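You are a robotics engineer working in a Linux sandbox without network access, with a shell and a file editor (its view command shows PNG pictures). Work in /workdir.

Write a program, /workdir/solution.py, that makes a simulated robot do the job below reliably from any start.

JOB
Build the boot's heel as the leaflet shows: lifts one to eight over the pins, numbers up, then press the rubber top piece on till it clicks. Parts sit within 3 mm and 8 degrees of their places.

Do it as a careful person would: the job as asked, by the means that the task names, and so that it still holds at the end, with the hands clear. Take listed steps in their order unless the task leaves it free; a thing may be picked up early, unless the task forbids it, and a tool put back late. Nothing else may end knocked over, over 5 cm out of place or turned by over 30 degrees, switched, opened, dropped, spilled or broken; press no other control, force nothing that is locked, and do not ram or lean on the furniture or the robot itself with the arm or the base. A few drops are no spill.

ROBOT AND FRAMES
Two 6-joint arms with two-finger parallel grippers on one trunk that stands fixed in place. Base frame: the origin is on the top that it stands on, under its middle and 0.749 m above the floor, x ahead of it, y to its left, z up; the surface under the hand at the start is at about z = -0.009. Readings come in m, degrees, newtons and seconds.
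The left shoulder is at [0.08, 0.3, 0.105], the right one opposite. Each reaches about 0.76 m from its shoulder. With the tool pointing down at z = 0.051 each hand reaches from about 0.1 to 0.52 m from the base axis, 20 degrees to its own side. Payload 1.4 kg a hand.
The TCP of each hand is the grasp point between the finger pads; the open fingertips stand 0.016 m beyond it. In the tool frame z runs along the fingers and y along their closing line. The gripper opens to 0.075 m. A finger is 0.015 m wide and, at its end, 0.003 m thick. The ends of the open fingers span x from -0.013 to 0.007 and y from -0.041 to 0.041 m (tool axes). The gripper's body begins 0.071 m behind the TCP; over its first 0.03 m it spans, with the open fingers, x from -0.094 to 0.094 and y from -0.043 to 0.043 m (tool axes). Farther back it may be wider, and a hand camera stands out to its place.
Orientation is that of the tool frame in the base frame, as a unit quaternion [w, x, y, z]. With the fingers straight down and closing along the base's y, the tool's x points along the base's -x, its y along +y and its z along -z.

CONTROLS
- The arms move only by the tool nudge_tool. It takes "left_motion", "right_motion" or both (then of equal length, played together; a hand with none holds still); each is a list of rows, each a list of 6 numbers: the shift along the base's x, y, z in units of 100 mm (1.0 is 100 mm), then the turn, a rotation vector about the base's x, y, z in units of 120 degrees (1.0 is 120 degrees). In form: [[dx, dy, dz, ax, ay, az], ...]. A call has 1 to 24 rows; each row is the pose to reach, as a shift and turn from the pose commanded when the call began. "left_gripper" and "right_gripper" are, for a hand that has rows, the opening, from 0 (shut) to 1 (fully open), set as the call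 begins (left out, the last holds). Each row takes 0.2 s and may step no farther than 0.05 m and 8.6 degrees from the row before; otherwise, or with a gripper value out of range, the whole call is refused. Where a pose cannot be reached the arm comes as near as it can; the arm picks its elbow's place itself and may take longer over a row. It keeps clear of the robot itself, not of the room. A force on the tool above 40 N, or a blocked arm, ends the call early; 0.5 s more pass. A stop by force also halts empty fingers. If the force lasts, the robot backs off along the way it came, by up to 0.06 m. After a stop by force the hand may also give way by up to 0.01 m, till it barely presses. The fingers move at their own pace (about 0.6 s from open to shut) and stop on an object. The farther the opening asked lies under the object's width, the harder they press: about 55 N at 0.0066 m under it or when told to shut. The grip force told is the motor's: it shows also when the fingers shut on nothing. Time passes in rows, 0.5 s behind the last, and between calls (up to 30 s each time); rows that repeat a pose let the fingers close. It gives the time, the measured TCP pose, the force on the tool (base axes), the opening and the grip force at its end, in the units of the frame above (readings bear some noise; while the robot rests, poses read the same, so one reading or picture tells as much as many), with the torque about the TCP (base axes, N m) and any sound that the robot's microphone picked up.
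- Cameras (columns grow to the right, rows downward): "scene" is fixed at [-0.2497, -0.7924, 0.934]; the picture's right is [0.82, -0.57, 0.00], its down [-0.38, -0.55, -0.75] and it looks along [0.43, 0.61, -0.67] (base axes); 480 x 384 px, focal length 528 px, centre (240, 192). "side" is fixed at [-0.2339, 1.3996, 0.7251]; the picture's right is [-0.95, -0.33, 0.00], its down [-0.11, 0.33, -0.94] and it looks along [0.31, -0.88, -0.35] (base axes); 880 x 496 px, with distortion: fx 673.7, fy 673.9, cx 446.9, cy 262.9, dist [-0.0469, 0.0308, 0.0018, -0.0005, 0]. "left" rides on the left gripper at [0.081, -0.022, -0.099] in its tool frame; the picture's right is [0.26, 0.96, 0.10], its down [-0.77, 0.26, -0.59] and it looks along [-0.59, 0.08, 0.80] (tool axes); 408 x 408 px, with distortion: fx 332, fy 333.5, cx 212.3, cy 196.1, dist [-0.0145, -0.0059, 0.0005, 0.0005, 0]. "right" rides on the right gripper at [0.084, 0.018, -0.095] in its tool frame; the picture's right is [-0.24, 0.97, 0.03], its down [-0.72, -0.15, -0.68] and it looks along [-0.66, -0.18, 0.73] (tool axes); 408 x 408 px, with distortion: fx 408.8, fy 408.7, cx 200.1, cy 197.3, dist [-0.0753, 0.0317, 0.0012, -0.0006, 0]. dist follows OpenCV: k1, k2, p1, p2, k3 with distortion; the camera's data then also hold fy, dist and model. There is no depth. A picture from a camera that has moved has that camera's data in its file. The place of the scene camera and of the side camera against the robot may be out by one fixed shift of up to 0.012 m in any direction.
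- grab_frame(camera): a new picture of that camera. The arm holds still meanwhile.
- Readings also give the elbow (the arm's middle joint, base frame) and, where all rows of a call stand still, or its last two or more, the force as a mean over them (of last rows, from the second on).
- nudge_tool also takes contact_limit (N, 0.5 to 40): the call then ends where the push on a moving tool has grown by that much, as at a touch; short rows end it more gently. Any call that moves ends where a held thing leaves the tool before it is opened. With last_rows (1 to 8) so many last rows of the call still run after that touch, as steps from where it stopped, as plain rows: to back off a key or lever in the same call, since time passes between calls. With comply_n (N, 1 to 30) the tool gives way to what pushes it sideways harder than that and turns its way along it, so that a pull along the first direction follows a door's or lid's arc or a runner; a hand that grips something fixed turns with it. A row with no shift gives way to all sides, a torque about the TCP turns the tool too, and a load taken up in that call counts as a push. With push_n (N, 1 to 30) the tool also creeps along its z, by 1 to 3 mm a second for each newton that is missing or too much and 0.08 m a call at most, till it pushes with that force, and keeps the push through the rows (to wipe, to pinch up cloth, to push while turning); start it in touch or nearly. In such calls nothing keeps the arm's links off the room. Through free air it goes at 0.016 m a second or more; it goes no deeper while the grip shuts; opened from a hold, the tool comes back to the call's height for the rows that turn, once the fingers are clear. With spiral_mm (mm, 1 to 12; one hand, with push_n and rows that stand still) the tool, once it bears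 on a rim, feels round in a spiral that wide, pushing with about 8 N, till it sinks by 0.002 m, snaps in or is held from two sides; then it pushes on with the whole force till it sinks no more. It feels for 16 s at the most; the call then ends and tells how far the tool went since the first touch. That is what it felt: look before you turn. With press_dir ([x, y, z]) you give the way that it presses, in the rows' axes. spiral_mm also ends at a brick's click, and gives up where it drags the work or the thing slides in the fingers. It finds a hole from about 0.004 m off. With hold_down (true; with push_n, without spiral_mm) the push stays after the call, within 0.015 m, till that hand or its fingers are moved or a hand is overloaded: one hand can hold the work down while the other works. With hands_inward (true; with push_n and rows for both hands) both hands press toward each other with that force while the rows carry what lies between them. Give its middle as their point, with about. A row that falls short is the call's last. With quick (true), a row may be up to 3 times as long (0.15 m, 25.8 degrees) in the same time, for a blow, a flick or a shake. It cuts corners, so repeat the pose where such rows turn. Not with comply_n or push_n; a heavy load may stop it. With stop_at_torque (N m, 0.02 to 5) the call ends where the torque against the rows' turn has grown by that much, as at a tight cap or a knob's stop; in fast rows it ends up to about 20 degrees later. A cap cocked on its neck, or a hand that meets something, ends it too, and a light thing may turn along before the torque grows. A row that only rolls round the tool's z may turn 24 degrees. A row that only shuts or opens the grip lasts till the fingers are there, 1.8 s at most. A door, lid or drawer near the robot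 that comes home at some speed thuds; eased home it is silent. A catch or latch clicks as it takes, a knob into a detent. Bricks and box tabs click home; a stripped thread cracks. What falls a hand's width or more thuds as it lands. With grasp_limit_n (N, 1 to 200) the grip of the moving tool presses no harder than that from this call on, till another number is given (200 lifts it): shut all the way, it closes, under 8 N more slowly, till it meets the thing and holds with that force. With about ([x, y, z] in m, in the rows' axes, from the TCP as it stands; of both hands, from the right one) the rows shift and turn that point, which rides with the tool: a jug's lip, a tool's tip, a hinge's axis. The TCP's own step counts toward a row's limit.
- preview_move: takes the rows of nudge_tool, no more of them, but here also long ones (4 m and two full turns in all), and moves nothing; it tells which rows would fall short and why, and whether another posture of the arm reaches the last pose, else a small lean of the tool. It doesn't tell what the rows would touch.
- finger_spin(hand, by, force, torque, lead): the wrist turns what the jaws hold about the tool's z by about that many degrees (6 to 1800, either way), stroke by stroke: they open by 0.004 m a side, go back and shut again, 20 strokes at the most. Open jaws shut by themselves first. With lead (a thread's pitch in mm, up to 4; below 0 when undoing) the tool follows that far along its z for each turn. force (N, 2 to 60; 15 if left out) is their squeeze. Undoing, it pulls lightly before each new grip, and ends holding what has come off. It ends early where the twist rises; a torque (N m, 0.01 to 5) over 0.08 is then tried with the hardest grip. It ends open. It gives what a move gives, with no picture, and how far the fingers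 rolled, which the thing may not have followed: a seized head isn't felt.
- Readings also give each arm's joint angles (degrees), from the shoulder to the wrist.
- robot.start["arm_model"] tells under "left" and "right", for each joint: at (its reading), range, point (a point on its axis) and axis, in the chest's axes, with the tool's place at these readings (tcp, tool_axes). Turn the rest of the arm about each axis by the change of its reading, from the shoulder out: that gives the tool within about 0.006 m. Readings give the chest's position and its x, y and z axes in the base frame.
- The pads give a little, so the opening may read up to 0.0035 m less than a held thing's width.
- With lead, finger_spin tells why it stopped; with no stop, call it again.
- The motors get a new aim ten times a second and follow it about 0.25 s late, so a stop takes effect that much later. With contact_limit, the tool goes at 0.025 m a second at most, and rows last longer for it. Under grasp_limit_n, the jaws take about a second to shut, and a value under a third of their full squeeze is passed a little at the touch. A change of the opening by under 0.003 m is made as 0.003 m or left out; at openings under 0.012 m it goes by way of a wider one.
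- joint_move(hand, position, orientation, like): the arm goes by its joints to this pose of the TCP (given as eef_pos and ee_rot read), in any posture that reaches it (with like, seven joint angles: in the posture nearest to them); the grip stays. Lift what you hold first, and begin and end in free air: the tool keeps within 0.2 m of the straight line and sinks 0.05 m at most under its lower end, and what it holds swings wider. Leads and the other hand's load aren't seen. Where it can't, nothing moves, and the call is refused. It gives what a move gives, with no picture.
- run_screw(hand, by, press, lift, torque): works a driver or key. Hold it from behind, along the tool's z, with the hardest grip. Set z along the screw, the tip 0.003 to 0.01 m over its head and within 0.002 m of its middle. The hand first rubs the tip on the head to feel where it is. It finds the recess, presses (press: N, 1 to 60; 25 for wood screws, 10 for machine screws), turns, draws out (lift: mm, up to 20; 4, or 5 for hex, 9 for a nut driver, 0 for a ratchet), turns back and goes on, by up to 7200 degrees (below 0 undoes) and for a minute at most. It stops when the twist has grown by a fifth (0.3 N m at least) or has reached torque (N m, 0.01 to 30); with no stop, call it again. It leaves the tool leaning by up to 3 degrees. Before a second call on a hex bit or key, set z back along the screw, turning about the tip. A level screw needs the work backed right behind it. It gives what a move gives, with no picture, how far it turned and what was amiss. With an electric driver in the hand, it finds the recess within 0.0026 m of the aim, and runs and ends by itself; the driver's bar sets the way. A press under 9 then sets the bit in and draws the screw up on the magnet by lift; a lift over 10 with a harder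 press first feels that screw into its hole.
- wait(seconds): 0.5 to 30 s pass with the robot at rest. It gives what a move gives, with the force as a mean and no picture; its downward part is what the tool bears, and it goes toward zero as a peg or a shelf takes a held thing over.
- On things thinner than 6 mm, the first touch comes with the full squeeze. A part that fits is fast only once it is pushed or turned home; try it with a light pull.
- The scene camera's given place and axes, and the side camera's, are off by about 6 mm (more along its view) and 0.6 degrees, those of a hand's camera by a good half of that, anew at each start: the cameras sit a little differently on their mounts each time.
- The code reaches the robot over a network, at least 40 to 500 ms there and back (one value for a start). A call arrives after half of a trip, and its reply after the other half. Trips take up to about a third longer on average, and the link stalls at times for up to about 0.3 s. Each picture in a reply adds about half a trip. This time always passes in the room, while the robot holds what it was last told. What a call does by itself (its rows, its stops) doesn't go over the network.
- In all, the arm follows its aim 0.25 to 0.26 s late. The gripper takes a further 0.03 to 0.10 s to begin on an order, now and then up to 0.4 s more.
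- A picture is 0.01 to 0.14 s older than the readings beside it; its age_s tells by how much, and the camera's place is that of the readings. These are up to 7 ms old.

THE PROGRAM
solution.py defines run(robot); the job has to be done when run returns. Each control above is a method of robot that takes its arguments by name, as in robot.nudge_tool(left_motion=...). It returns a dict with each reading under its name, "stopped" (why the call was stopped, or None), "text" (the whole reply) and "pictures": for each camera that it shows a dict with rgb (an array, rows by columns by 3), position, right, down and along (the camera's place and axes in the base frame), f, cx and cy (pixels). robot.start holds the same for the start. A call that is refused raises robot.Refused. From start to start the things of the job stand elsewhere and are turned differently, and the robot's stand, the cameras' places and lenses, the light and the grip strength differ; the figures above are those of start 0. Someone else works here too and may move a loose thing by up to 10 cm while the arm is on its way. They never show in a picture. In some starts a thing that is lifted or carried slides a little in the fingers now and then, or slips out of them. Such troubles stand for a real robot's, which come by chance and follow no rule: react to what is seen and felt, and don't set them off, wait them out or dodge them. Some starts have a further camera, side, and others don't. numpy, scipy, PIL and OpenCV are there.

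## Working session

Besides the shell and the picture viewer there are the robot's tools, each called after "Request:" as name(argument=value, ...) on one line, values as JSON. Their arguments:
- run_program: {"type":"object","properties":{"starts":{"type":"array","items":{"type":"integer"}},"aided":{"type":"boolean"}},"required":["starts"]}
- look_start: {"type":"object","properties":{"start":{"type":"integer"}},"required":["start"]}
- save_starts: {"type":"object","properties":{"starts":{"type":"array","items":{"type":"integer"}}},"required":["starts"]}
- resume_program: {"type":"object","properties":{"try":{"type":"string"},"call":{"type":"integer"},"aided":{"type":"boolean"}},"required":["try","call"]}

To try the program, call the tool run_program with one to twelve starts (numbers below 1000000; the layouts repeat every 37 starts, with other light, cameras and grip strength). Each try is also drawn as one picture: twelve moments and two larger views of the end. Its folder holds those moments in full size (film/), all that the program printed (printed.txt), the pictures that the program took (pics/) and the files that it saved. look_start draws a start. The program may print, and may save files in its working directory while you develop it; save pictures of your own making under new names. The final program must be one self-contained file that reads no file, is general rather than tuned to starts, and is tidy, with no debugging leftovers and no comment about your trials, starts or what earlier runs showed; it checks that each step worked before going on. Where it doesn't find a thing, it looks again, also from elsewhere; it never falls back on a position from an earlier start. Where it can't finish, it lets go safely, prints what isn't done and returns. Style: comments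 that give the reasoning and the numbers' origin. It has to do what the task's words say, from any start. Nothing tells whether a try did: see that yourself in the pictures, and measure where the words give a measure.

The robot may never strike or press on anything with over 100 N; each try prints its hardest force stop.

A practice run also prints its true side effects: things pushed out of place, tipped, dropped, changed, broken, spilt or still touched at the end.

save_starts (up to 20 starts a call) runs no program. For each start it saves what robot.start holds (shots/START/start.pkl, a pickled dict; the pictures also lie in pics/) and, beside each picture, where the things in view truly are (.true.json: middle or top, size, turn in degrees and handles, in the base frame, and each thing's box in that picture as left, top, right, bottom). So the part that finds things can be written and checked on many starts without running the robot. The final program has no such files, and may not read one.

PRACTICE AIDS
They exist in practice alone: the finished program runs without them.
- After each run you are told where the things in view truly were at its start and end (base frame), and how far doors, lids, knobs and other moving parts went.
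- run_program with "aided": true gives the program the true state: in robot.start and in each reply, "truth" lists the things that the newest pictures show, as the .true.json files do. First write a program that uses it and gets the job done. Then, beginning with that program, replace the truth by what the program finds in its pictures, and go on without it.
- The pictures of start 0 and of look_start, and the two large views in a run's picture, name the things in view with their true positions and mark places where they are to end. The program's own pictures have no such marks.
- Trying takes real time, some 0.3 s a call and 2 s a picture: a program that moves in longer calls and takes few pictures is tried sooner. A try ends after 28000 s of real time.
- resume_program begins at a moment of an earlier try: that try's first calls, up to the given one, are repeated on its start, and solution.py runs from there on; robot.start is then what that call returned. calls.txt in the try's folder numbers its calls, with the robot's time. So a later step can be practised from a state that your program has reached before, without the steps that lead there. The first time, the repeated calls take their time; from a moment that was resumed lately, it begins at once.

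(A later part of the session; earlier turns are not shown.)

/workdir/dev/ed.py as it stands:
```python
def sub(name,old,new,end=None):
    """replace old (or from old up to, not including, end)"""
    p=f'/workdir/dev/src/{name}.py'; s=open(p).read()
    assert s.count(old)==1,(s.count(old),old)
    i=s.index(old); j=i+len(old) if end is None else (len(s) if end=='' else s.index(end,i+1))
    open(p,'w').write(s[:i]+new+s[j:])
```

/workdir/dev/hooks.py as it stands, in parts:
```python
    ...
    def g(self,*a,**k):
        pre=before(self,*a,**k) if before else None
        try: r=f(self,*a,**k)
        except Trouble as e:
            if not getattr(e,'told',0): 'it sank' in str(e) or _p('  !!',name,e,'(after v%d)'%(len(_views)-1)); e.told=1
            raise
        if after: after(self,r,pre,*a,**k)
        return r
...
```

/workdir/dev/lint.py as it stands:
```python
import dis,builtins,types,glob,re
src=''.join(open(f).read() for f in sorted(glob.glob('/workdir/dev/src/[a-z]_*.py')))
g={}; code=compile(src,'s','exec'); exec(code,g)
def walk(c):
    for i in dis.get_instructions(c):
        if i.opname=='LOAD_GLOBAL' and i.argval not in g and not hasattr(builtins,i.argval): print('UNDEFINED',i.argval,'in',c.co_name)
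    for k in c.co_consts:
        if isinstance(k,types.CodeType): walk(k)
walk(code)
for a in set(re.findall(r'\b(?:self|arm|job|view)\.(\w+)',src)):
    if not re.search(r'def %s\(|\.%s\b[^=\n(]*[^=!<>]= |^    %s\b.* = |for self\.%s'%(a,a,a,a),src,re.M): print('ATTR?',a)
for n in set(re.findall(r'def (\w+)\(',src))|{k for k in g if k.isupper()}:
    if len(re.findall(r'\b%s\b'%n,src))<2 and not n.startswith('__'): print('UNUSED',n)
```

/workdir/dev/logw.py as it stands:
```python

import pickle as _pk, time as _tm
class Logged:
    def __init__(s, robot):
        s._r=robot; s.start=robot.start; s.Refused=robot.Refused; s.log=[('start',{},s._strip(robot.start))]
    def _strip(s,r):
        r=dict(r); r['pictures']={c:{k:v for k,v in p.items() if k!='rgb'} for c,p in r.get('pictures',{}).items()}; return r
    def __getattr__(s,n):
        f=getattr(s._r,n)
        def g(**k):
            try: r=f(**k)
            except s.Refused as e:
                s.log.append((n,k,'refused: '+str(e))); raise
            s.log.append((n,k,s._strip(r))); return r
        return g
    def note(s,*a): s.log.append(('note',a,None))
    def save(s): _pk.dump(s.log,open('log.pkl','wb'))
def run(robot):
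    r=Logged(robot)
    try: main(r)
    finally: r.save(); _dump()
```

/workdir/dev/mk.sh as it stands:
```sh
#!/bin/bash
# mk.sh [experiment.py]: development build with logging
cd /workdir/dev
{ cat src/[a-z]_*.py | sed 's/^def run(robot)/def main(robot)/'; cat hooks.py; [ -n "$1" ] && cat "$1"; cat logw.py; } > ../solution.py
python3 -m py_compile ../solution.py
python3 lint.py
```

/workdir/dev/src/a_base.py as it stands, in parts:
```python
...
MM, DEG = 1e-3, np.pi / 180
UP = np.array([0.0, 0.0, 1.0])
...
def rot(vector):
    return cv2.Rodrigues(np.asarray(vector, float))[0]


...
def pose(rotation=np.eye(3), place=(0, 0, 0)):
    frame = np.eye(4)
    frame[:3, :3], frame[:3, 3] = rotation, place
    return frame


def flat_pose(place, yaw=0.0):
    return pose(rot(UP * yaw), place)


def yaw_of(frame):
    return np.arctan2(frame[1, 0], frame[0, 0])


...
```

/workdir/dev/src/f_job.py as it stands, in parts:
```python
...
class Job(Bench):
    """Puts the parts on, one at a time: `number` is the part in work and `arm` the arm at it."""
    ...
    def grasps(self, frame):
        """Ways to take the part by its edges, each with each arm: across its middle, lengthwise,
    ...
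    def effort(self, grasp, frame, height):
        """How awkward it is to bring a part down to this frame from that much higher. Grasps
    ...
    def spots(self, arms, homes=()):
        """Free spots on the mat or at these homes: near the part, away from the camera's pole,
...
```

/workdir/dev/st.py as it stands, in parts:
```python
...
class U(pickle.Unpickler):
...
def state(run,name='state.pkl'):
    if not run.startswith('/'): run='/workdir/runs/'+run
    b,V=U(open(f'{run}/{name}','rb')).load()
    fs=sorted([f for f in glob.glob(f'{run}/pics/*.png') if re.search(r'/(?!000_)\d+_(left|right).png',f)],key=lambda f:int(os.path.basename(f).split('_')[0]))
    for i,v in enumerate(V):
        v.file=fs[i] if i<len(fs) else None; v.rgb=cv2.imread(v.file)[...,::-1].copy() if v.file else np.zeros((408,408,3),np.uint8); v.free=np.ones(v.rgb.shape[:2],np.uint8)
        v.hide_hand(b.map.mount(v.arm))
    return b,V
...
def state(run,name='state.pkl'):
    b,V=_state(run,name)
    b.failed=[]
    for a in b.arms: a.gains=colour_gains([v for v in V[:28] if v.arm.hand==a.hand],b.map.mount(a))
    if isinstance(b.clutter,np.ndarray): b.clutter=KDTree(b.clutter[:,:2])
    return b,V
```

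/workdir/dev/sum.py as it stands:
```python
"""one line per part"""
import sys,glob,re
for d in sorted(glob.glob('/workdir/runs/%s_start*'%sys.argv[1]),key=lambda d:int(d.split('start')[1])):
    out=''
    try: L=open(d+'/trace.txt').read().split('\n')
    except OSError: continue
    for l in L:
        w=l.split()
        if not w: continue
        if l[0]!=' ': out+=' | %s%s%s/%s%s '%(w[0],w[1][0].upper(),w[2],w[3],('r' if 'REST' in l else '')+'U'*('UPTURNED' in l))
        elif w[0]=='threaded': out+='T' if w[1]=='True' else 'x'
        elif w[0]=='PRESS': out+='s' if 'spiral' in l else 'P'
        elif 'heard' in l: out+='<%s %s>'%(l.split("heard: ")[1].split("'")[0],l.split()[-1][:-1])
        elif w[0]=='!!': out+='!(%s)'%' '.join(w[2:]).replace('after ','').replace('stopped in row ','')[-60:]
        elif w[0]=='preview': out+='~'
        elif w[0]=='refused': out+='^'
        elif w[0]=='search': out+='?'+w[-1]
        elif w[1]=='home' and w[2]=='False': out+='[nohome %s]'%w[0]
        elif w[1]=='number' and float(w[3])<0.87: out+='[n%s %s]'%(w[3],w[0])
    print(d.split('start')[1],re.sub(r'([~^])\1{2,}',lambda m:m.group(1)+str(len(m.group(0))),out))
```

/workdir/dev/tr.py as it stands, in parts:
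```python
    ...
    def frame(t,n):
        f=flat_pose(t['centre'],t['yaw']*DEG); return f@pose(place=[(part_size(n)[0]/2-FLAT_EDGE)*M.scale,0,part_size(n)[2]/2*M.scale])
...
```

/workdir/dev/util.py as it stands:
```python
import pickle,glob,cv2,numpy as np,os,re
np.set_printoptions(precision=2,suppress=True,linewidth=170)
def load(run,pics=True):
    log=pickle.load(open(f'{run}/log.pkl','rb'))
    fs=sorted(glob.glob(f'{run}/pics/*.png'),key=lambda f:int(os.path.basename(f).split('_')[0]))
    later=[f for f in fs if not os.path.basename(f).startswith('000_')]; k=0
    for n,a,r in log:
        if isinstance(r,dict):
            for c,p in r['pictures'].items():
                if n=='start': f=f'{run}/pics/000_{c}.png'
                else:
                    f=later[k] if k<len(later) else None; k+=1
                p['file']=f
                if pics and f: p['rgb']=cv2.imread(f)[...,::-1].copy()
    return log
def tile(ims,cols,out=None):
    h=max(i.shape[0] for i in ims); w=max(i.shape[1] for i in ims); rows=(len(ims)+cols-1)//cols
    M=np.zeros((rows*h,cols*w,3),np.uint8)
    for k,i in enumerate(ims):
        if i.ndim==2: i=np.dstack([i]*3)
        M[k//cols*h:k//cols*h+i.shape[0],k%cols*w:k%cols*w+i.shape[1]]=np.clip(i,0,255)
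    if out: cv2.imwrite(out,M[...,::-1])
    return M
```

```bash
cd /workdir/dev && cat st.py; sed -i 's/if not w: continue/if len(w)<2: continue/' sum.py; python3 sum.py 032; cat plans.py
```

```text
import sys,time,json,glob
exec(''.join(open(f).read() for f in sorted(glob.glob('/workdir/dev/src/[a-z]_*.py'))))
from util import *
def tilt_of(frame): return np.arccos(np.clip(frame[2, 2], -1, 1))
class _G(tuple):
    def __new__(c,*a): return tuple.__new__(c,a)
def mk(cls,d):
    o=cls.__new__(cls); o.__dict__.update(d); return o
class U(pickle.Unpickler):
    def find_class(s,m,n): return _G if n=='Grasp' else globals()[n] if m in('<run_path>','__main__') else super().find_class(m,n)
def state(run,name='state.pkl'):
    if not run.startswith('/'): run='/workdir/runs/'+run
    b,V=U(open(f'{run}/{name}','rb')).load()
    fs=sorted([f for f in glob.glob(f'{run}/pics/*.png') if re.search(r'/(?!000_)\d+_(left|right).png',f)],key=lambda f:int(os.path.basename(f).split('_')[0]))
    for i,v in enumerate(V):
        v.file=fs[i] if i<len(fs) else None; v.rgb=cv2.imread(v.file)[...,::-1].copy() if v.file else np.zeros((408,408,3),np.uint8); v.free=np.ones(v.rgb.shape[:2],np.uint8)
        v.hide_hand(b.map.mount(v.arm))
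    return b,V
def truth(s):
    T=json.load(open(f'/workdir/shots/{s%37}/pics/000_scene.true.json'))['things']
    return [t for t in T if t['name']=='heel lift'],{t['name']:t for t in T}
def crop(v,point,half,zoom,marks=()):
    c=v.project(point); A=np.array([[-zoom,0,zoom*(c[0]+half)],[0,-zoom,zoom*(c[1]+half)]],float)
    im=cv2.warpAffine(v.rgb,A,(int(2*half*zoom),)*2,flags=cv2.INTER_CUBIC)
    for px,col in marks:
        for p in np.reshape(px,(-1,2)): cv2.circle(im,tuple((np.clip(A@np.r_[p,1],-999,9999)*16).round().astype(int).tolist()),20,col,-1,cv2.LINE_AA,4)
    cv2.putText(im,str(getattr(v,'index','')),(3,14),0,0.5,(255,255,0),1)
    return im
_state=state
def state(run,name='state.pkl'):
    b,V=_state(run,name)
    b.failed=[]
    for a in b.arms: a.gains=colour_gains([v for v in V[:28] if v.arm.hand==a.hand],b.map.mount(a))
    if isinstance(b.clutter,np.ndarray): b.clutter=KDTree(b.clutter[:,:2])
    return b,V
0  | 1L180/42rU ?v40 | 1L180/42rU ?v46 | 1L180/-18 T | 2L0/0rU  | 2L180/42rU ?v66 | 2L180/42rU ?v72 | 2L180/-18 T | 9L180/-6rU  | 9L180/42rU ?v89 | 9L180/42rU ?v95
3  | 1R180/42rU ?v39 | 1R180/0rU  | 1R180/42rU ?v49 | 1R180/30 T | 2L180/12rU  | 2L180/42rU ?v66 | 2L180/42rU ?v75 | 2L-90/-18 T | 9L0/0rU  | 9L180/42rU ?v93 | 9L180/42rU ?v102
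9  | 1L180/42rU ?v39 | 1L180/42rU ?v45 | 1L0/18 T | 2R180/0rU !(no arm can bring it to the heel (v57))!(no arm can bring it to the heel (v57))
17  | 1R180/42rU ?v39 | 1R180/42rU ?v45 | 1R180/24 T | 2L180/42rU ?v59 | 2L180/42rU ?v65 | 2L180/0r  | 2L0/18 T^22 | 9L-90/-24rU  | 9L180/42rU ?v86 | 9L180/42rU ?v92
from st import *
Job.objection=lambda *a:0
for run in sys.argv[1:]:
    b,V=state(run,'state0.pkl'); o=''
    for n in range(1,10):
        b.number=n; b.stacked=n-1; t=time.time()
        try: g,r=b.plan()
        except Trouble as e: o+=' %d %s'%(n,e); continue
        o+=' %d%s%d/%d'%(n,g.arm.hand[0].upper(),round(np.arctan2(-g.tool[0,1],g.tool[1,1])/DEG),round(np.arcsin(-g.tool[2,0])/DEG))+('' if r is None else '%s%s(%ds)'%(g.use[0],(r[:2,3]/MM).astype(int),time.time()-t))
        del b.parts[n]
    print(run,o)
```

```bash
cd /workdir/dev && export OMP_NUM_THREADS=1 && cat > /tmp/t.py <<'E'
from st import *
Job.objection=lambda *a:0
b,V=state('032_start9')
for n,t in b.parts.items(): print(n,(t.frame[:3,3]/MM).round(),round(yaw_of(t.frame)/DEG),t.upturned)
print(len(b.bare_spots))
for n in (2,9):
    b.number=n
    for a in b.arms: print(a.hand,(b.spots([a])[:12,:2]/MM).round().astype(int).tolist())
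    part=b.parts[n]; grasps=[g for g in b.grasps(part.frame) if g.use=='turn']
    tipped = pose(rot([0, -108 * DEG, 0]), 48 * MM * UP)
    for a in b.arms:
        for spot in b.spots([a])[:12:3]:
            print(a.hand,(spot/MM).round(),np.round([min(b.effort(g,flat_pose(spot,y*DEG)@tipped,b.HOVER) for g in grasps) for y in range(0,360,30)]))
E
PYTHONPATH=. python3 /tmp/t.py
```

```text
Traceback (most recent call last):
  File "/tmp/t.py", line 1, in <module>
    from st import *
  File "/workdir/dev/st.py", line 2, in <module>
    exec(''.join(open(f).read() for f in sorted(glob.glob('/workdir/dev/src/[a-z]_*.py'))))
    ~~~~^^^^^^^^^^^^^^^^^^^^^^^^^^^^^^^^^^^^^^^^^^^^^^^^^^^^^^^^^^^^^^^^^^^^^^^^^^^^^^^^^^^
  File "<string>", line 16, in <module>
ModuleNotFoundError: No module named 'cv2'
```

```bash
cd /workdir/dev && export OMP_NUM_THREADS=1 && cp /tmp/t.py tmp1.py && python3 tmp1.py
```

```text
7 [226. 219.  18.] -80 False
4 [145. 211.  17.] 95 False
5 [159. 119.  17.] -75 False
6 [ 289. -401.   17.] -79 False
8 [ 221. -314.   17.] 86 False
9 [196. 424.   7.] 91 True
3 [ 212. -383.   15.] 65 False
2 [ 303. -324.   16.] 124 True
115
left [[200, 0], [200, -40], [360, 160], [360, 200], [360, 120], [200, -80], [160, 0], [160, -40], [360, 240], [200, -120], [400, 200], [400, 160]]
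right [[400, -240], [400, -440], [240, -520], [440, -320], [440, -280], [440, -360], [440, -240], [120, -600], [400, -480], [440, -400], [200, -520], [440, -200]]
left [200.   0. -13.] [inf inf inf inf inf inf inf inf inf inf inf inf]
left [360. 200. -13.] [inf inf inf inf inf inf inf inf inf inf inf inf]
left [160.   0. -13.] [inf inf inf inf inf inf inf inf inf inf inf inf]
left [ 200. -120.  -13.] [inf inf inf inf inf inf inf inf inf inf inf inf]
right [ 400. -240.  -13.] [inf inf inf inf inf inf inf inf inf inf inf inf]
right [ 440. -320.  -13.] [inf inf inf inf inf inf inf inf inf inf inf inf]
right [ 440. -240.  -13.] [inf inf inf inf inf inf inf inf inf inf inf inf]
right [ 440. -400.  -13.] [inf inf inf inf inf inf inf inf inf inf inf inf]
left [[320, 480], [360, 400], [360, 440], [320, 440], [280, 480], [360, 360], [360, 320], [320, 400], [360, 480], [280, 440], [360, 280], [200, 520]]
right [[200, 0], [200, -40], [160, 0], [200, -80], [240, -120], [400, -240], [160, -40], [200, -120], [240, -160], [160, -80], [440, -200], [440, -240]]
left [320. 480. -13.] [inf inf inf inf inf inf inf inf inf inf inf inf]
left [320. 440. -13.] [inf inf inf inf inf inf inf inf inf inf inf inf]
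left [360. 320. -13.] [inf inf inf inf inf inf inf inf inf inf inf inf]
left [280. 440. -13.] [inf inf inf inf inf inf inf inf inf inf inf inf]
right [200.   0. -13.] [inf inf inf inf inf inf inf inf inf inf inf inf]
right [200. -80. -13.] [inf inf inf inf inf inf inf inf inf inf inf inf]
right [160. -40. -13.] [inf inf inf inf inf inf inf inf inf inf inf inf]
right [160. -80. -13.] [inf inf inf inf inf inf inf inf inf inf inf inf]
```

```bash
cd /workdir/dev && export OMP_NUM_THREADS=1 && python3 - <<'E'
from ed import sub
sub('e_bench','''        self.bare_spots = places[::4, ::4][bare[::4, ::4]]
''','''        self.bare_spots = places[::4, ::4][bare[::4, ::4]] * [1, 1, 0]
''')
sub('f_job','''        spots = np.vstack([self.bare_spots] + ribs)
''','''        spots = np.vstack([self.bare_spots + self.map.bench * UP] + ribs)
''')
E
cat >> st.py <<'E'
_state2=state
def state(run,name='state.pkl'):
    b,V=_state2(run,name); b.spot_z=b.bare_spots[0,2]; b.bare_spots=b.bare_spots*[1,1,0]
    return b,V
E
python3 tmp1.py | tail -20 | cut -c1-100
cat > tmp2.py <<'E'
from st import *
for d in sorted(glob.glob('/workdir/runs/03[012]_start*')):
    b,V=U(open(d+'/state.pkl','rb')).load(); b0,V=U(open(d+'/state0.pkl','rb')).load()
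    print(d[-12:],'%.1f %.1f %.1f'%(b.bare_spots[0,2]/MM,b0.map.bench/MM,b.map.bench/MM),((b.heel.frame-b0.heel.frame)[:3,3]/MM).round(1),end=' | ')
E
python3 tmp2.py
```

```text
left [[200, 0], [200, -40], [360, 160], [360, 120], [360, 200], [200, -80], [160, 0], [160, -40], [3
right [[400, -240], [400, -440], [440, -320], [240, -520], [440, -280], [440, -360], [440, -240], [1
left [200.   0.  -4.] [inf inf inf inf inf inf inf inf inf inf inf inf]
left [360. 120.  -4.] [inf inf inf inf inf inf inf inf inf 11. inf inf]
left [160.   0.  -4.] [inf inf inf inf inf inf inf inf inf inf inf inf]
left [ 200. -120.   -4.] [inf inf inf 12. 25. inf inf inf inf inf inf inf]
right [ 400. -240.   -4.] [inf inf inf inf inf inf inf inf inf inf inf inf]
right [ 240. -520.   -4.] [12. inf inf inf inf inf inf inf inf inf inf inf]
right [ 440. -240.   -4.] [inf inf inf inf inf inf inf inf inf inf inf inf]
right [ 440. -400.   -4.] [inf inf inf inf inf inf inf inf inf 12. inf inf]
left [[320, 480], [360, 400], [360, 440], [320, 440], [280, 480], [360, 360], [360, 480], [360, 320]
right [[200, 0], [200, -40], [160, 0], [200, -80], [240, -120], [400, -240], [160, -40], [200, -120]
left [320. 480.  -4.] [inf inf inf  9. 14. inf inf inf inf inf inf 14.]
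left [320. 440.  -4.] [inf inf inf  9. inf inf inf inf inf inf inf 10.]
left [360. 480.  -4.] [inf inf inf  9. inf inf inf inf inf inf inf inf]
left [280. 440.  -4.] [10. inf inf  9. 74. inf inf inf inf inf inf  9.]
right [200.   0.  -4.] [inf inf inf inf inf inf inf inf inf inf inf inf]
right [200. -80.  -4.] [inf inf inf inf inf inf inf inf inf inf inf inf]
right [160. -40.  -4.] [inf inf inf inf inf inf inf inf inf inf inf inf]
right [ 440. -200.   -4.] [inf inf inf 13. inf inf inf inf inf inf inf inf]
030_start113 -4.8 -3.6 -3.1 [-0.2 -0.3 -1. ] | 030_start115 -8.4 -8.2 -6.3 [-1.   0.5  0.8] | 030_start117 -5.8 -6.5 -5.9 [-0.  -1.3  0.1] | 030_start118 -8.2 -7.8 -7.8 [-1.1  0.1 -0.4] | 030_start119 -4.7 -4.3 -3.8 [-0.9 -1.7  0.5] | 030_start121 -9.6 -8.7 -6.3 [-0.7 -0.5  1. ] | 030_start122 -3.2 -2.5 -1.4 [-1.4 -0.2  0.6] | 030_start123 -9.0 -7.6 -7.0 [-1.2  2.6 -0.5] | 030_start124 -6.9 -3.9 -3.6 [-0.5  2.3  0.4] | 030_start126 -3.3 -1.7 0.2 [-3.6  7.1 -0.9] | 030_start127 -4.2 -2.9 -2.9 [ 0.3 -2.6  0.1] | 030_start133 -3.3 -1.2 0.3 [-1.9  1.   0.5] | 031_start122 -3.2 -2.8 -1.5 [-2.6  1.8  0.7] | 031_start123 -8.2 -6.6 -6.2 [-2.3  1.2  1. ] | 031_start126 -2.4 -0.7 0.3 [-1.5  3.8  0.7] | 031_start134 -5.2 -4.8 -2.7 [-1.5  0.4  0.7] | 031_start136 -7.8 -7.4 -7.2 [ 0.2  0.9 -0.2] | 031_start137 -8.3 -5.7 -3.8 [-0.1  5.9  1.9] | 031_start138 -8.7 -9.4 -8.3 [-3.   1.  -0.3] | 031_start140 -5.4 -3.7 -3.7 [-1.2  0.9 -0.7] | 031_start141 -10.4 -9.2 -7.4 [-1.9 -0.8  0.6] | 031_start142 -6.5 -5.1 -6.0 [ 0.3  4.6 -0.5] | 031_start144 -5.6 -4.1 -2.5 [-0.7  1.  -0.1] | 031_start145 -1.9 -1.0 -0.1 [-0.5  0.3 -0.1] | s/032_start0 -8.2 -7.4 -6.9 [-0.3  3.4  0.4] | /032_start17 -5.3 -2.6 -2.4 [-1.5  1.2 -1.1] | s/032_start3 -5.0 -5.0 -3.0 [-1.4 -1.3  1.2] | s/032_start9 -13.0 -9.6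 -4.1 [-3.   1.3  1.9] | 
```

```bash
cd /workdir/dev && ./mk.sh && rm -rf src_old6 && cp -r src src_old6
```

```text
(no output)
```

Request:
run_program(starts=[148,149,151,157,162,165,166,167,169,176,146,147])

```text
start 148: the program ran to its end; ended at 915 s after 464 calls; force stops 0; side effects: none; picture: runs/033_start148/film.png
truly, at the start (base frame, m): heel lift middle [0.218, -0.31, 0.011], turned 93.0 degrees; heel lift middle [0.338, 0.285, 0.011], turned 59.0 degrees; heel lift middle [0.321, -0.249, 0.011], turned -119.0 degrees; heel lift middle [0.303, 0.211, 0.011], turned 60.0 degrees; heel lift middle [0.378, 0.176, 0.011], turned 69.0 degrees; heel lift middle [0.293, -0.335, 0.011], turned -110.0 degrees; heel lift middle [0.411, 0.256, 0.011], turned 55.0 degrees; heel lift middle [0.234, -0.238, 0.011], turned 54.0 degrees; rubber top piece middle [0.153, 0.173, -0.004], turned 57.0 degrees; ribbed board middle [0.362, 0.234, 0.0], turned -111.0 degrees; ribbed board middle [0.265, -0.286, 0.0], turned -103.0 degrees; sneaker middle [0.55, -0.458, 0.038], turned 57.0 degrees; heel leaflet middle [0.568, -0.099, 0.122], turned -113.0 degrees; sealed cement tin middle [0.795, 0.199, 0.058], turned 54.0 degrees
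truly, at the end (base frame, m): heel lift middle [0.313, 0.034, 0.115], turned -101.0 degrees; heel lift middle [0.312, 0.033, 0.121], turned -101.0 degrees; heel lift middle [0.312, 0.032, 0.127], turned -101.0 degrees; heel lift middle [0.312, 0.031, 0.132], turned -101.0 degrees; heel lift middle [0.312, 0.03, 0.138], turned -100.0 degrees; heel lift middle [0.311, 0.029, 0.144], turned -100.0 degrees; heel lift middle [0.311, 0.029, 0.149], turned -102.0 degrees; heel lift middle [0.311, 0.028, 0.155], turned -101.0 degrees; rubber top piece middle [0.311, 0.027, 0.163], turned -100.0 degrees; sneaker middle [0.55, -0.458, 0.038], turned 57.0 degrees
The heel is built: eight lifts, and the top piece has clicked home.

start 149: the program ran to its end; ended at 1148 s after 640 calls; force stops 0; side effects: none; picture: runs/033_start149/film.png
truly, at the start (base frame, m): heel lift middle [0.268, -0.3, 0.018], turned 129.0 degrees; heel lift middle [0.368, 0.244, 0.018], turned -122.0 degrees; heel lift middle [0.18, -0.389, 0.018], turned -135.0 degrees; heel lift middle [0.177, -0.309, 0.018], turned 107.0 degrees; heel lift middle [0.334, 0.163, 0.018], turned -115.0 degrees; heel lift middle [0.419, 0.127, 0.018], turned -105.0 degrees; heel lift middle [0.443, 0.201, 0.018], turned 55.0 degrees; heel lift middle [0.265, -0.39, 0.018], turned -78.0 degrees; rubber top piece middle [0.163, 0.247, 0.004], turned -55.0 degrees; ribbed board middle [0.389, 0.184, 0.007], turned -110.0 degrees; ribbed board middle [0.22, -0.345, 0.007], turned -88.0 degrees; sneaker middle [0.633, -0.414, 0.047], turned 33.0 degrees; sealed cement tin middle [0.706, 0.231, 0.063], turned -42.0 degrees; heel leaflet middle [0.664, -0.055, 0.127], turned -89.0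 degrees
truly, at the end (base frame, m): heel lift middle [0.286, 0.01, 0.126], turned -91.0 degrees; heel lift middle [0.286, 0.009, 0.132], turned -91.0 degrees; heel lift middle [0.286, 0.008, 0.138], turned -91.0 degrees; heel lift middle [0.285, 0.007, 0.144], turned -92.0 degrees; heel lift middle [0.285, 0.006, 0.149], turned -91.0 degrees; heel lift middle [0.285, 0.005, 0.155], turned -91.0 degrees; heel lift middle [0.286, 0.005, 0.161], turned -92.0 degrees; heel lift middle [0.285, 0.004, 0.167], turned -92.0 degrees; rubber top piece middle [0.285, 0.003, 0.175], turned -91.0 degrees
Part 8: it lies otherwise than before.
Part 9: stopped in row 10 (right hand): the held thing left the tool.
The heel is built: eight lifts, and the top piece has clicked home.

start 151: the program ran to its end; ended at 688 s after 386 calls; force stops 0; side effects: none; picture: runs/033_start151/film.png
truly, at the start (base frame, m): heel lift middle [0.251, -0.217, 0.014], turned -85.0 degrees; heel lift middle [0.411, 0.201, 0.014], turned 70.0 degrees; heel lift middle [0.341, 0.314, 0.014], turned 58.0 degrees; heel lift middle [0.34, -0.131, 0.014], turned -90.0 degrees; heel lift middle [0.321, 0.232, 0.014], turned -88.0 degrees; heel lift middle [0.343, -0.22, 0.014], turned -98.0 degrees; heel lift middle [0.251, -0.134, 0.014], turned -85.0 degrees; heel lift middle [0.437, 0.289, 0.014], turned 73.0 degrees; rubber top piece middle [0.277, 0.515, 0.0], turned 4.0 degrees; ribbed board middle [0.382, 0.259, 0.003], turned -106.0 degrees; ribbed board middle [0.298, -0.179, 0.003], turned -89.0 degrees; heel leaflet middle [0.639, 0.112, 0.123], turned -79.0 degrees; sealed cement tin middle [0.649, 0.509, 0.059], turned -9.0 degrees; sneaker middle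 [0.722, -0.255, 0.044], turned 47.0 degrees
truly, at the end (base frame, m): heel lift middle [0.302, 0.104, 0.123], turned -78.0 degrees; heel lift middle [0.302, 0.104, 0.129], turned -79.0 degrees; heel lift middle [0.303, 0.103, 0.135], turned -79.0 degrees; heel lift middle [0.303, 0.102, 0.141], turned -79.0 degrees; heel lift middle [0.303, 0.101, 0.147], turned -79.0 degrees; heel lift middle [0.303, 0.101, 0.153], turned -79.0 degrees; heel lift middle [0.303, 0.1, 0.158], turned -78.0 degrees; heel lift middle [0.304, 0.099, 0.164], turned -79.0 degrees; rubber top piece middle [0.304, 0.098, 0.173], turned -80.0 degrees
The heel is built: eight lifts, and the top piece has clicked home.

start 157: the program ran to its end; ended at 1521 s after 777 calls; force stops 0; side effects: none; picture: runs/033_start157/film.png
truly, at the start (base frame, m): heel lift middle [0.234, 0.139, 0.011], turned 106.0 degrees; heel lift middle [0.294, -0.323, 0.011], turned -87.0 degrees; heel lift middle [0.195, -0.39, 0.011], turned 64.0 degrees; heel lift middle [0.147, 0.21, 0.011], turned 94.0 degrees; heel lift middle [0.157, 0.123, 0.011], turned -77.0 degrees; heel lift middle [0.272, -0.406, 0.011], turned -81.0 degrees; heel lift middle [0.227, 0.221, 0.011], turned -81.0 degrees; heel lift middle [0.206, -0.321, 0.011], turned 85.0 degrees; rubber top piece middle [0.199, 0.426, -0.004], turned 91.0 degrees; ribbed board middle [0.242, -0.366, 0.0], turned -99.0 degrees; ribbed board middle [0.191, 0.172, 0.0], turned -82.0 degrees; sealed cement tin middle [0.689, 0.384, 0.056], turned -12.0 degrees; sneaker middle [0.714, -0.439, 0.039], turned 107.0 degrees; heel leaflet middle [0.67, -0.038, 0.126], turned -74.0 degrees
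truly, at the end (base frame, m): heel lift middle [0.317, 0.004, 0.115], turned -82.0 degrees; heel lift middle [0.317, 0.003, 0.12], turned -82.0 degrees; heel lift middle [0.318, 0.003, 0.126], turned -82.0 degrees; heel lift middle [0.318, 0.001, 0.131], turned -83.0 degrees; heel lift middle [0.318, 0.001, 0.137], turned -82.0 degrees; heel lift middle [0.318, 0.0, 0.143], turned -81.0 degrees; heel lift middle [0.318, -0.001, 0.148], turned -82.0 degrees; heel lift middle [0.318, -0.002, 0.154], turned -80.0 degrees; rubber top piece middle [0.318, -0.002, 0.162], turned -81.0 degrees; ribbed board middle [0.243, -0.362, 0.0], turned -99.0 degrees
Part 4: the fingers do not get down beside it.
Part 4: the fingers do not get down beside it.
Part 6: its holes do not find the pins.
Part 6: its holes do not find the pins.
The heel is built: eight lifts, and the top piece has clicked home.

start 162: the program ran to its end; ended at 1483 s after 887 calls; force stops 0; side effects: none; picture: runs/033_start162/film.png
truly, at the start (base frame, m): heel lift middle [0.41, -0.395, 0.019], turned 174.0 degrees; heel lift middle [0.078, 0.085, 0.019], turned 145.0 degrees; heel lift middle [0.199, 0.084, 0.019], turned 121.0 degrees; heel lift middle [0.133, 0.027, 0.019], turned -23.0 degrees; heel lift middle [0.362, -0.286, 0.019], turned -10.0 degrees; heel lift middle [0.44, -0.317, 0.019], turned -35.0 degrees; heel lift middle [0.334, -0.369, 0.019], turned 154.0 degrees; heel lift middle [0.145, 0.149, 0.019], turned -56.0 degrees; rubber top piece middle [0.016, -0.171, 0.003], turned 171.0 degrees; sealed cement tin middle [0.333, 0.487, 0.059], turned 86.0 degrees; ribbed board middle [0.383, -0.342, 0.008], turned -24.0 degrees; heel leaflet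 middle [0.514, 0.142, 0.134], turned -46.0 degrees; ribbed board middle [0.14, 0.083, 0.008], turned -48.0 degrees
truly, at the end (base frame, m): heel lift middle [0.214, -0.022, 0.121], turned -47.0 degrees; heel lift middle [0.215, -0.022, 0.126], turned -47.0 degrees; heel lift middle [0.215, -0.022, 0.131], turned -47.0 degrees; heel lift middle [0.216, -0.023, 0.137], turned -48.0 degrees; heel lift middle [0.216, -0.024, 0.143], turned -47.0 degrees; heel lift middle [0.217, -0.024, 0.148], turned -47.0 degrees; heel lift middle [0.217, -0.024, 0.154], turned -47.0 degrees; heel lift middle [0.218, -0.025, 0.159], turned -47.0 degrees; rubber top piece middle [0.218, -0.026, 0.167], turned -48.0 degrees; sealed cement tin middle [0.333, 0.487, 0.059], turned 86.0 degrees
Part 9: the hand does not get there.
Part 9: the hand does not get there.
The heel is built: eight lifts, and the top piece has clicked home.

start 165: the program ran to its end; ended at 970 s after 499 calls; force stops 0; side effects: none; picture: runs/033_start165/film.png
truly, at the start (base frame, m): heel lift middle [0.283, 0.258, 0.016], turned -77.0 degrees; heel lift middle [0.377, 0.179, 0.016], turned 79.0 degrees; heel lift middle [0.355, -0.21, 0.016], turned -59.0 degrees; heel lift middle [0.425, -0.25, 0.016], turned 50.0 degrees; heel lift middle [0.302, 0.164, 0.016], turned -105.0 degrees; heel lift middle [0.468, -0.161, 0.016], turned -106.0 degrees; heel lift middle [0.393, -0.136, 0.016], turned 69.0 degrees; heel lift middle [0.368, 0.27, 0.016], turned -85.0 degrees; rubber top piece middle [0.115, 0.19, 0.001], turned 36.0 degrees; ribbed board middle [0.334, 0.216, 0.005], turned -78.0 degrees; ribbed board middle [0.415, -0.189, 0.005], turned -112.0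 degrees; sealed cement tin middle [0.645, 0.267, 0.057], turned 10.0 degrees; sneaker middle [0.641, -0.427, 0.046], turned 77.0 degrees; heel leaflet middle [0.647, -0.023, 0.126], turned -84.0 degrees
truly, at the end (base frame, m): heel lift middle [0.278, 0.015, 0.125], turned -88.0 degrees; heel lift middle [0.278, 0.014, 0.131], turned -88.0 degrees; heel lift middle [0.278, 0.013, 0.136], turned -89.0 degrees; heel lift middle [0.278, 0.012, 0.142], turned -90.0 degrees; heel lift middle [0.278, 0.011, 0.148], turned -89.0 degrees; heel lift middle [0.278, 0.01, 0.154], turned -89.0 degrees; heel lift middle [0.278, 0.009, 0.16], turned -89.0 degrees; heel lift middle [0.278, 0.009, 0.166], turned -89.0 degrees; rubber top piece middle [0.278, 0.008, 0.174], turned -89.0 degrees
The heel is built: eight lifts, and the top piece has clicked home.

start 166: the program ran to its end; ended at 993 s after 523 calls; force stops 0; side effects: none; picture: runs/033_start166/film.png
truly, at the start (base frame, m): heel lift middle [0.312, -0.36, 0.013], turned -56.0 degrees; heel lift middle [0.154, 0.163, 0.013], turned -96.0 degrees; heel lift middle [0.251, 0.093, 0.013], turned 93.0 degrees; heel lift middle [0.408, -0.295, 0.013], turned 73.0 degrees; heel lift middle [0.174, 0.073, 0.013], turned -68.0 degrees; heel lift middle [0.403, -0.374, 0.013], turned -68.0 degrees; heel lift middle [0.238, 0.181, 0.013], turned -73.0 degrees; heel lift middle [0.328, -0.288, 0.013], turned 56.0 degrees; rubber top piece middle [0.123, -0.088, -0.002], turned 1.0 degrees; ribbed board middle [0.366, -0.326, 0.002], turned -98.0 degrees; sealed cement tin middle [0.434, 0.453, 0.061], turned 96.0 degrees; ribbed board middle [0.203, 0.127, 0.002], turned -75.0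 degrees; heel leaflet middle [0.57, 0.084, 0.135], turned -60.0 degrees
truly, at the end (base frame, m): heel lift middle [0.269, -0.025, 0.121], turned -54.0 degrees; heel lift middle [0.27, -0.026, 0.126], turned -55.0 degrees; heel lift middle [0.271, -0.027, 0.132], turned -56.0 degrees; heel lift middle [0.271, -0.027, 0.138], turned -55.0 degrees; heel lift middle [0.271, -0.028, 0.144], turned -54.0 degrees; heel lift middle [0.272, -0.029, 0.149], turned -56.0 degrees; heel lift middle [0.272, -0.029, 0.155], turned -55.0 degrees; heel lift middle [0.273, -0.03, 0.161], turned -56.0 degrees; rubber top piece middle [0.273, -0.03, 0.169], turned -55.0 degrees; sealed cement tin middle [0.434, 0.453, 0.061], turned 96.0 degrees; ribbed board middle [0.363, -0.325, 0.002], turned -101.0 degrees
The heel is built: eight lifts, and the top piece has clicked home.

start 167: the program ran to its end; ended at 1047 s after 533 calls; force stops 0; side effects: none; picture: runs/033_start167/film.png
truly, at the start (base frame, m): heel lift middle [0.222, -0.377, 0.017], turned 99.0 degrees; heel lift middle [0.344, 0.241, 0.017], turned 94.0 degrees; heel lift middle [0.445, 0.171, 0.017], turned 127.0 degrees; heel lift middle [0.324, -0.298, 0.017], turned -113.0 degrees; heel lift middle [0.359, 0.151, 0.017], turned 101.0 degrees; heel lift middle [0.318, -0.374, 0.017], turned -110.0 degrees; heel lift middle [0.231, -0.288, 0.017], turned -96.0 degrees; heel lift middle [0.43, 0.254, 0.017], turned -102.0 degrees; rubber top piece middle [0.155, 0.255, 0.002], turned -141.0 degrees; ribbed board middle [0.394, 0.204, 0.006], turned -78.0 degrees; ribbed board middle [0.272, -0.335, 0.006], turned -94.0 degrees; heel leaflet middle [0.618, -0.09, 0.121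], turned -84.0 degrees; sealed cement tin middle [0.693, 0.265, 0.061], turned -44.0 degrees; sneaker middle [0.808, -0.446, 0.044], turned 81.0 degrees
truly, at the end (base frame, m): heel lift middle [0.317, -0.018, 0.12], turned -82.0 degrees; heel lift middle [0.317, -0.018, 0.126], turned -83.0 degrees; heel lift middle [0.317, -0.02, 0.131], turned -83.0 degrees; heel lift middle [0.317, -0.02, 0.137], turned -82.0 degrees; heel lift middle [0.317, -0.021, 0.142], turned -83.0 degrees; heel lift middle [0.317, -0.022, 0.148], turned -83.0 degrees; heel lift middle [0.317, -0.023, 0.154], turned -82.0 degrees; heel lift middle [0.317, -0.024, 0.159], turned -83.0 degrees; rubber top piece middle [0.317, -0.024, 0.167], turned -82.0 degrees; ribbed board middle [0.272, -0.335, 0.006], turned -94.0 degrees
The heel is built: eight lifts, and the top piece has clicked home.

start 169: the program ran to its end; ended at 960 s after 578 calls; force stops 0; side effects: none; picture: runs/033_start169/film.png
truly, at the start (base frame, m): heel lift middle [0.201, -0.093, 0.009], turned 46.0 degrees; heel lift middle [0.236, 0.403, 0.009], turned 91.0 degrees; heel lift middle [0.243, 0.489, 0.009], turned 82.0 degrees; heel lift middle [0.312, -0.053, 0.009], turned 44.0 degrees; heel lift middle [0.326, 0.404, 0.009], turned -121.0 degrees; heel lift middle [0.281, -0.141, 0.009], turned 72.0 degrees; heel lift middle [0.233, -0.019, 0.009], turned -136.0 degrees; heel lift middle [0.329, 0.488, 0.009], turned -102.0 degrees; rubber top piece middle [0.46, 0.638, -0.005], turned 160.0 degrees; sneaker middle [0.568, -0.307, 0.037], turned 106.0 degrees; ribbed board middle [0.282, 0.447, -0.001], turned -94.0 degrees; ribbed board middle [0.257, -0.079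, -0.001], turned -114.0 degrees
truly, at the end (base frame, m): heel lift middle [0.356, 0.257, 0.116], turned -101.0 degrees; heel lift middle [0.355, 0.256, 0.121], turned -102.0 degrees; heel lift middle [0.355, 0.255, 0.127], turned -102.0 degrees; heel lift middle [0.355, 0.254, 0.133], turned -101.0 degrees; heel lift middle [0.355, 0.253, 0.138], turned -101.0 degrees; heel lift middle [0.356, 0.252, 0.144], turned -102.0 degrees; heel lift middle [0.355, 0.252, 0.15], turned -102.0 degrees; heel lift middle [0.355, 0.251, 0.155], turned -102.0 degrees; rubber top piece middle [0.355, 0.25, 0.164], turned -101.0 degrees; ribbed board middle [0.279, 0.449, -0.001], turned -94.0 degrees
The heel is built: eight lifts, and the top piece has clicked home.

start 176: the program ran to its end; ended at 736 s after 432 calls; force stops 0; side effects: none; picture: runs/033_start176/film.png
truly, at the start (base frame, m): heel lift middle [0.437, -0.591, 0.012], turned -66.0 degrees; heel lift middle [0.329, -0.07, 0.012], turned -114.0 degrees; heel lift middle [0.237, -0.063, 0.012], turned -102.0 degrees; heel lift middle [0.507, -0.489, 0.012], turned -79.0 degrees; heel lift middle [0.239, 0.019, 0.012], turned 84.0 degrees; heel lift middle [0.527, -0.572, 0.012], turned -81.0 degrees; heel lift middle [0.333, 0.015, 0.012], turned -98.0 degrees; heel lift middle [0.427, -0.524, 0.012], turned 94.0 degrees; rubber top piece middle [0.503, -0.145, -0.003], turned 125.0 degrees; sealed cement tin middle [0.536, 0.29, 0.053], turned 75.0 degrees; ribbed board middle [0.284, -0.028, 0.001], turned -93.0 degrees; ribbed board middle [0.477, -0.544, 0.001], turned -77.0 degrees; heel leaflet middle [0.667, -0.059, 0.135], turned -51.0 degrees
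truly, at the end (base frame, m): heel lift middle [0.347, -0.208, 0.12], turned -56.0 degrees; heel lift middle [0.347, -0.209, 0.126], turned -55.0 degrees; heel lift middle [0.348, -0.21, 0.132], turned -55.0 degrees; heel lift middle [0.348, -0.211, 0.138], turned -55.0 degrees; heel lift middle [0.349, -0.211, 0.144], turned -54.0 degrees; heel lift middle [0.349, -0.212, 0.15], turned -55.0 degrees; heel lift middle [0.35, -0.212, 0.155], turned -56.0 degrees; heel lift middle [0.35, -0.213, 0.161], turned -55.0 degrees; rubber top piece middle [0.351, -0.214, 0.17], turned -55.0 degrees; ribbed board middle [0.478, -0.546, 0.001], turned -77.0 degrees
The heel is built: eight lifts, and the top piece has clicked home.

start 146: the program ran to its end; ended at 898 s after 437 calls; force stops 0; side effects: none; picture: runs/033_start146/film.png
truly, at the start (base frame, m): heel lift middle [0.394, -0.277, 0.011], turned -120.0 degrees; heel lift middle [0.183, 0.207, 0.011], turned 79.0 degrees; heel lift middle [0.249, 0.119, 0.011], turned 84.0 degrees; heel lift middle [0.279, -0.308, 0.011], turned -108.0 degrees; heel lift middle [0.177, 0.138, 0.011], turned -102.0 degrees; heel lift middle [0.353, -0.344, 0.011], turned -125.0 degrees; heel lift middle [0.324, -0.236, 0.011], turned -120.0 degrees; heel lift middle [0.262, 0.198, 0.011], turned 72.0 degrees; rubber top piece middle [0.384, 0.205, -0.003], turned -126.0 degrees; ribbed board middle [0.337, -0.295, 0.0], turned -119.0 degrees; ribbed board middle [0.22, 0.166, 0.0], turned -96.0 degrees; sealed cement tin middle [0.674, 0.392, 0.054], turned 53.0 degrees; sneaker middle [0.706, -0.356, 0.038], turned 65.0 degrees; heel leaflet middle [0.669, 0.034, 0.135], turned -84.0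 degrees
truly, at the end (base frame, m): heel lift middle [0.331, 0.045, 0.116], turned -81.0 degrees; heel lift middle [0.332, 0.044, 0.121], turned -81.0 degrees; heel lift middle [0.332, 0.043, 0.127], turned -82.0 degrees; heel lift middle [0.332, 0.042, 0.132], turned -82.0 degrees; heel lift middle [0.332, 0.041, 0.138], turned -81.0 degrees; heel lift middle [0.332, 0.041, 0.144], turned -82.0 degrees; heel lift middle [0.332, 0.04, 0.149], turned -81.0 degrees; heel lift middle [0.332, 0.039, 0.155], turned -82.0 degrees; rubber top piece middle [0.332, 0.038, 0.163], turned -82.0 degrees
The heel is built: eight lifts, and the top piece has clicked home.

start 147: the program ran to its end; ended at 990 s after 485 calls; force stops 0; side effects: none; picture: runs/033_start147/film.png
truly, at the start (base frame, m): heel lift middle [0.313, -0.257, 0.019], turned -77.0 degrees; heel lift middle [0.244, 0.218, 0.019], turned -142.0 degrees; heel lift middle [0.244, 0.089, 0.019], turned 60.0 degrees; heel lift middle [0.317, -0.35, 0.019], turned 95.0 degrees; heel lift middle [0.232, -0.264, 0.019], turned -63.0 degrees; heel lift middle [0.237, -0.346, 0.019], turned 88.0 degrees; heel lift middle [0.191, 0.143, 0.019], turned -119.0 degrees; heel lift middle [0.309, 0.162, 0.019], turned -126.0 degrees; rubber top piece middle [0.388, 0.379, 0.003], turned 38.0 degrees; ribbed board middle [0.278, -0.305, 0.007], turned -89.0 degrees; ribbed board middle [0.248, 0.152, 0.007], turned -128.0 degrees; sneaker middle [0.677, -0.468, 0.048], turned 47.0 degrees; heel leaflet middle [0.681, -0.085, 0.142], turned -89.0 degrees; sealed cement tin middle [0.76, 0.277, 0.06], turned 29.0 degrees
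truly, at the end (base frame, m): heel lift middle [0.329, 0.014, 0.13], turned -98.0 degrees; heel lift middle [0.329, 0.013, 0.135], turned -97.0 degrees; heel lift middle [0.329, 0.012, 0.141], turned -97.0 degrees; heel lift middle [0.329, 0.012, 0.147], turned -96.0 degrees; heel lift middle [0.329, 0.011, 0.153], turned -96.0 degrees; heel lift middle [0.329, 0.01, 0.159], turned -96.0 degrees; heel lift middle [0.328, 0.009, 0.165], turned -96.0 degrees; heel lift middle [0.328, 0.008, 0.171], turned -96.0 degrees; rubber top piece middle [0.328, 0.007, 0.18], turned -96.0 degrees
The heel is built: eight lifts, and the top piece has clicked home.
```

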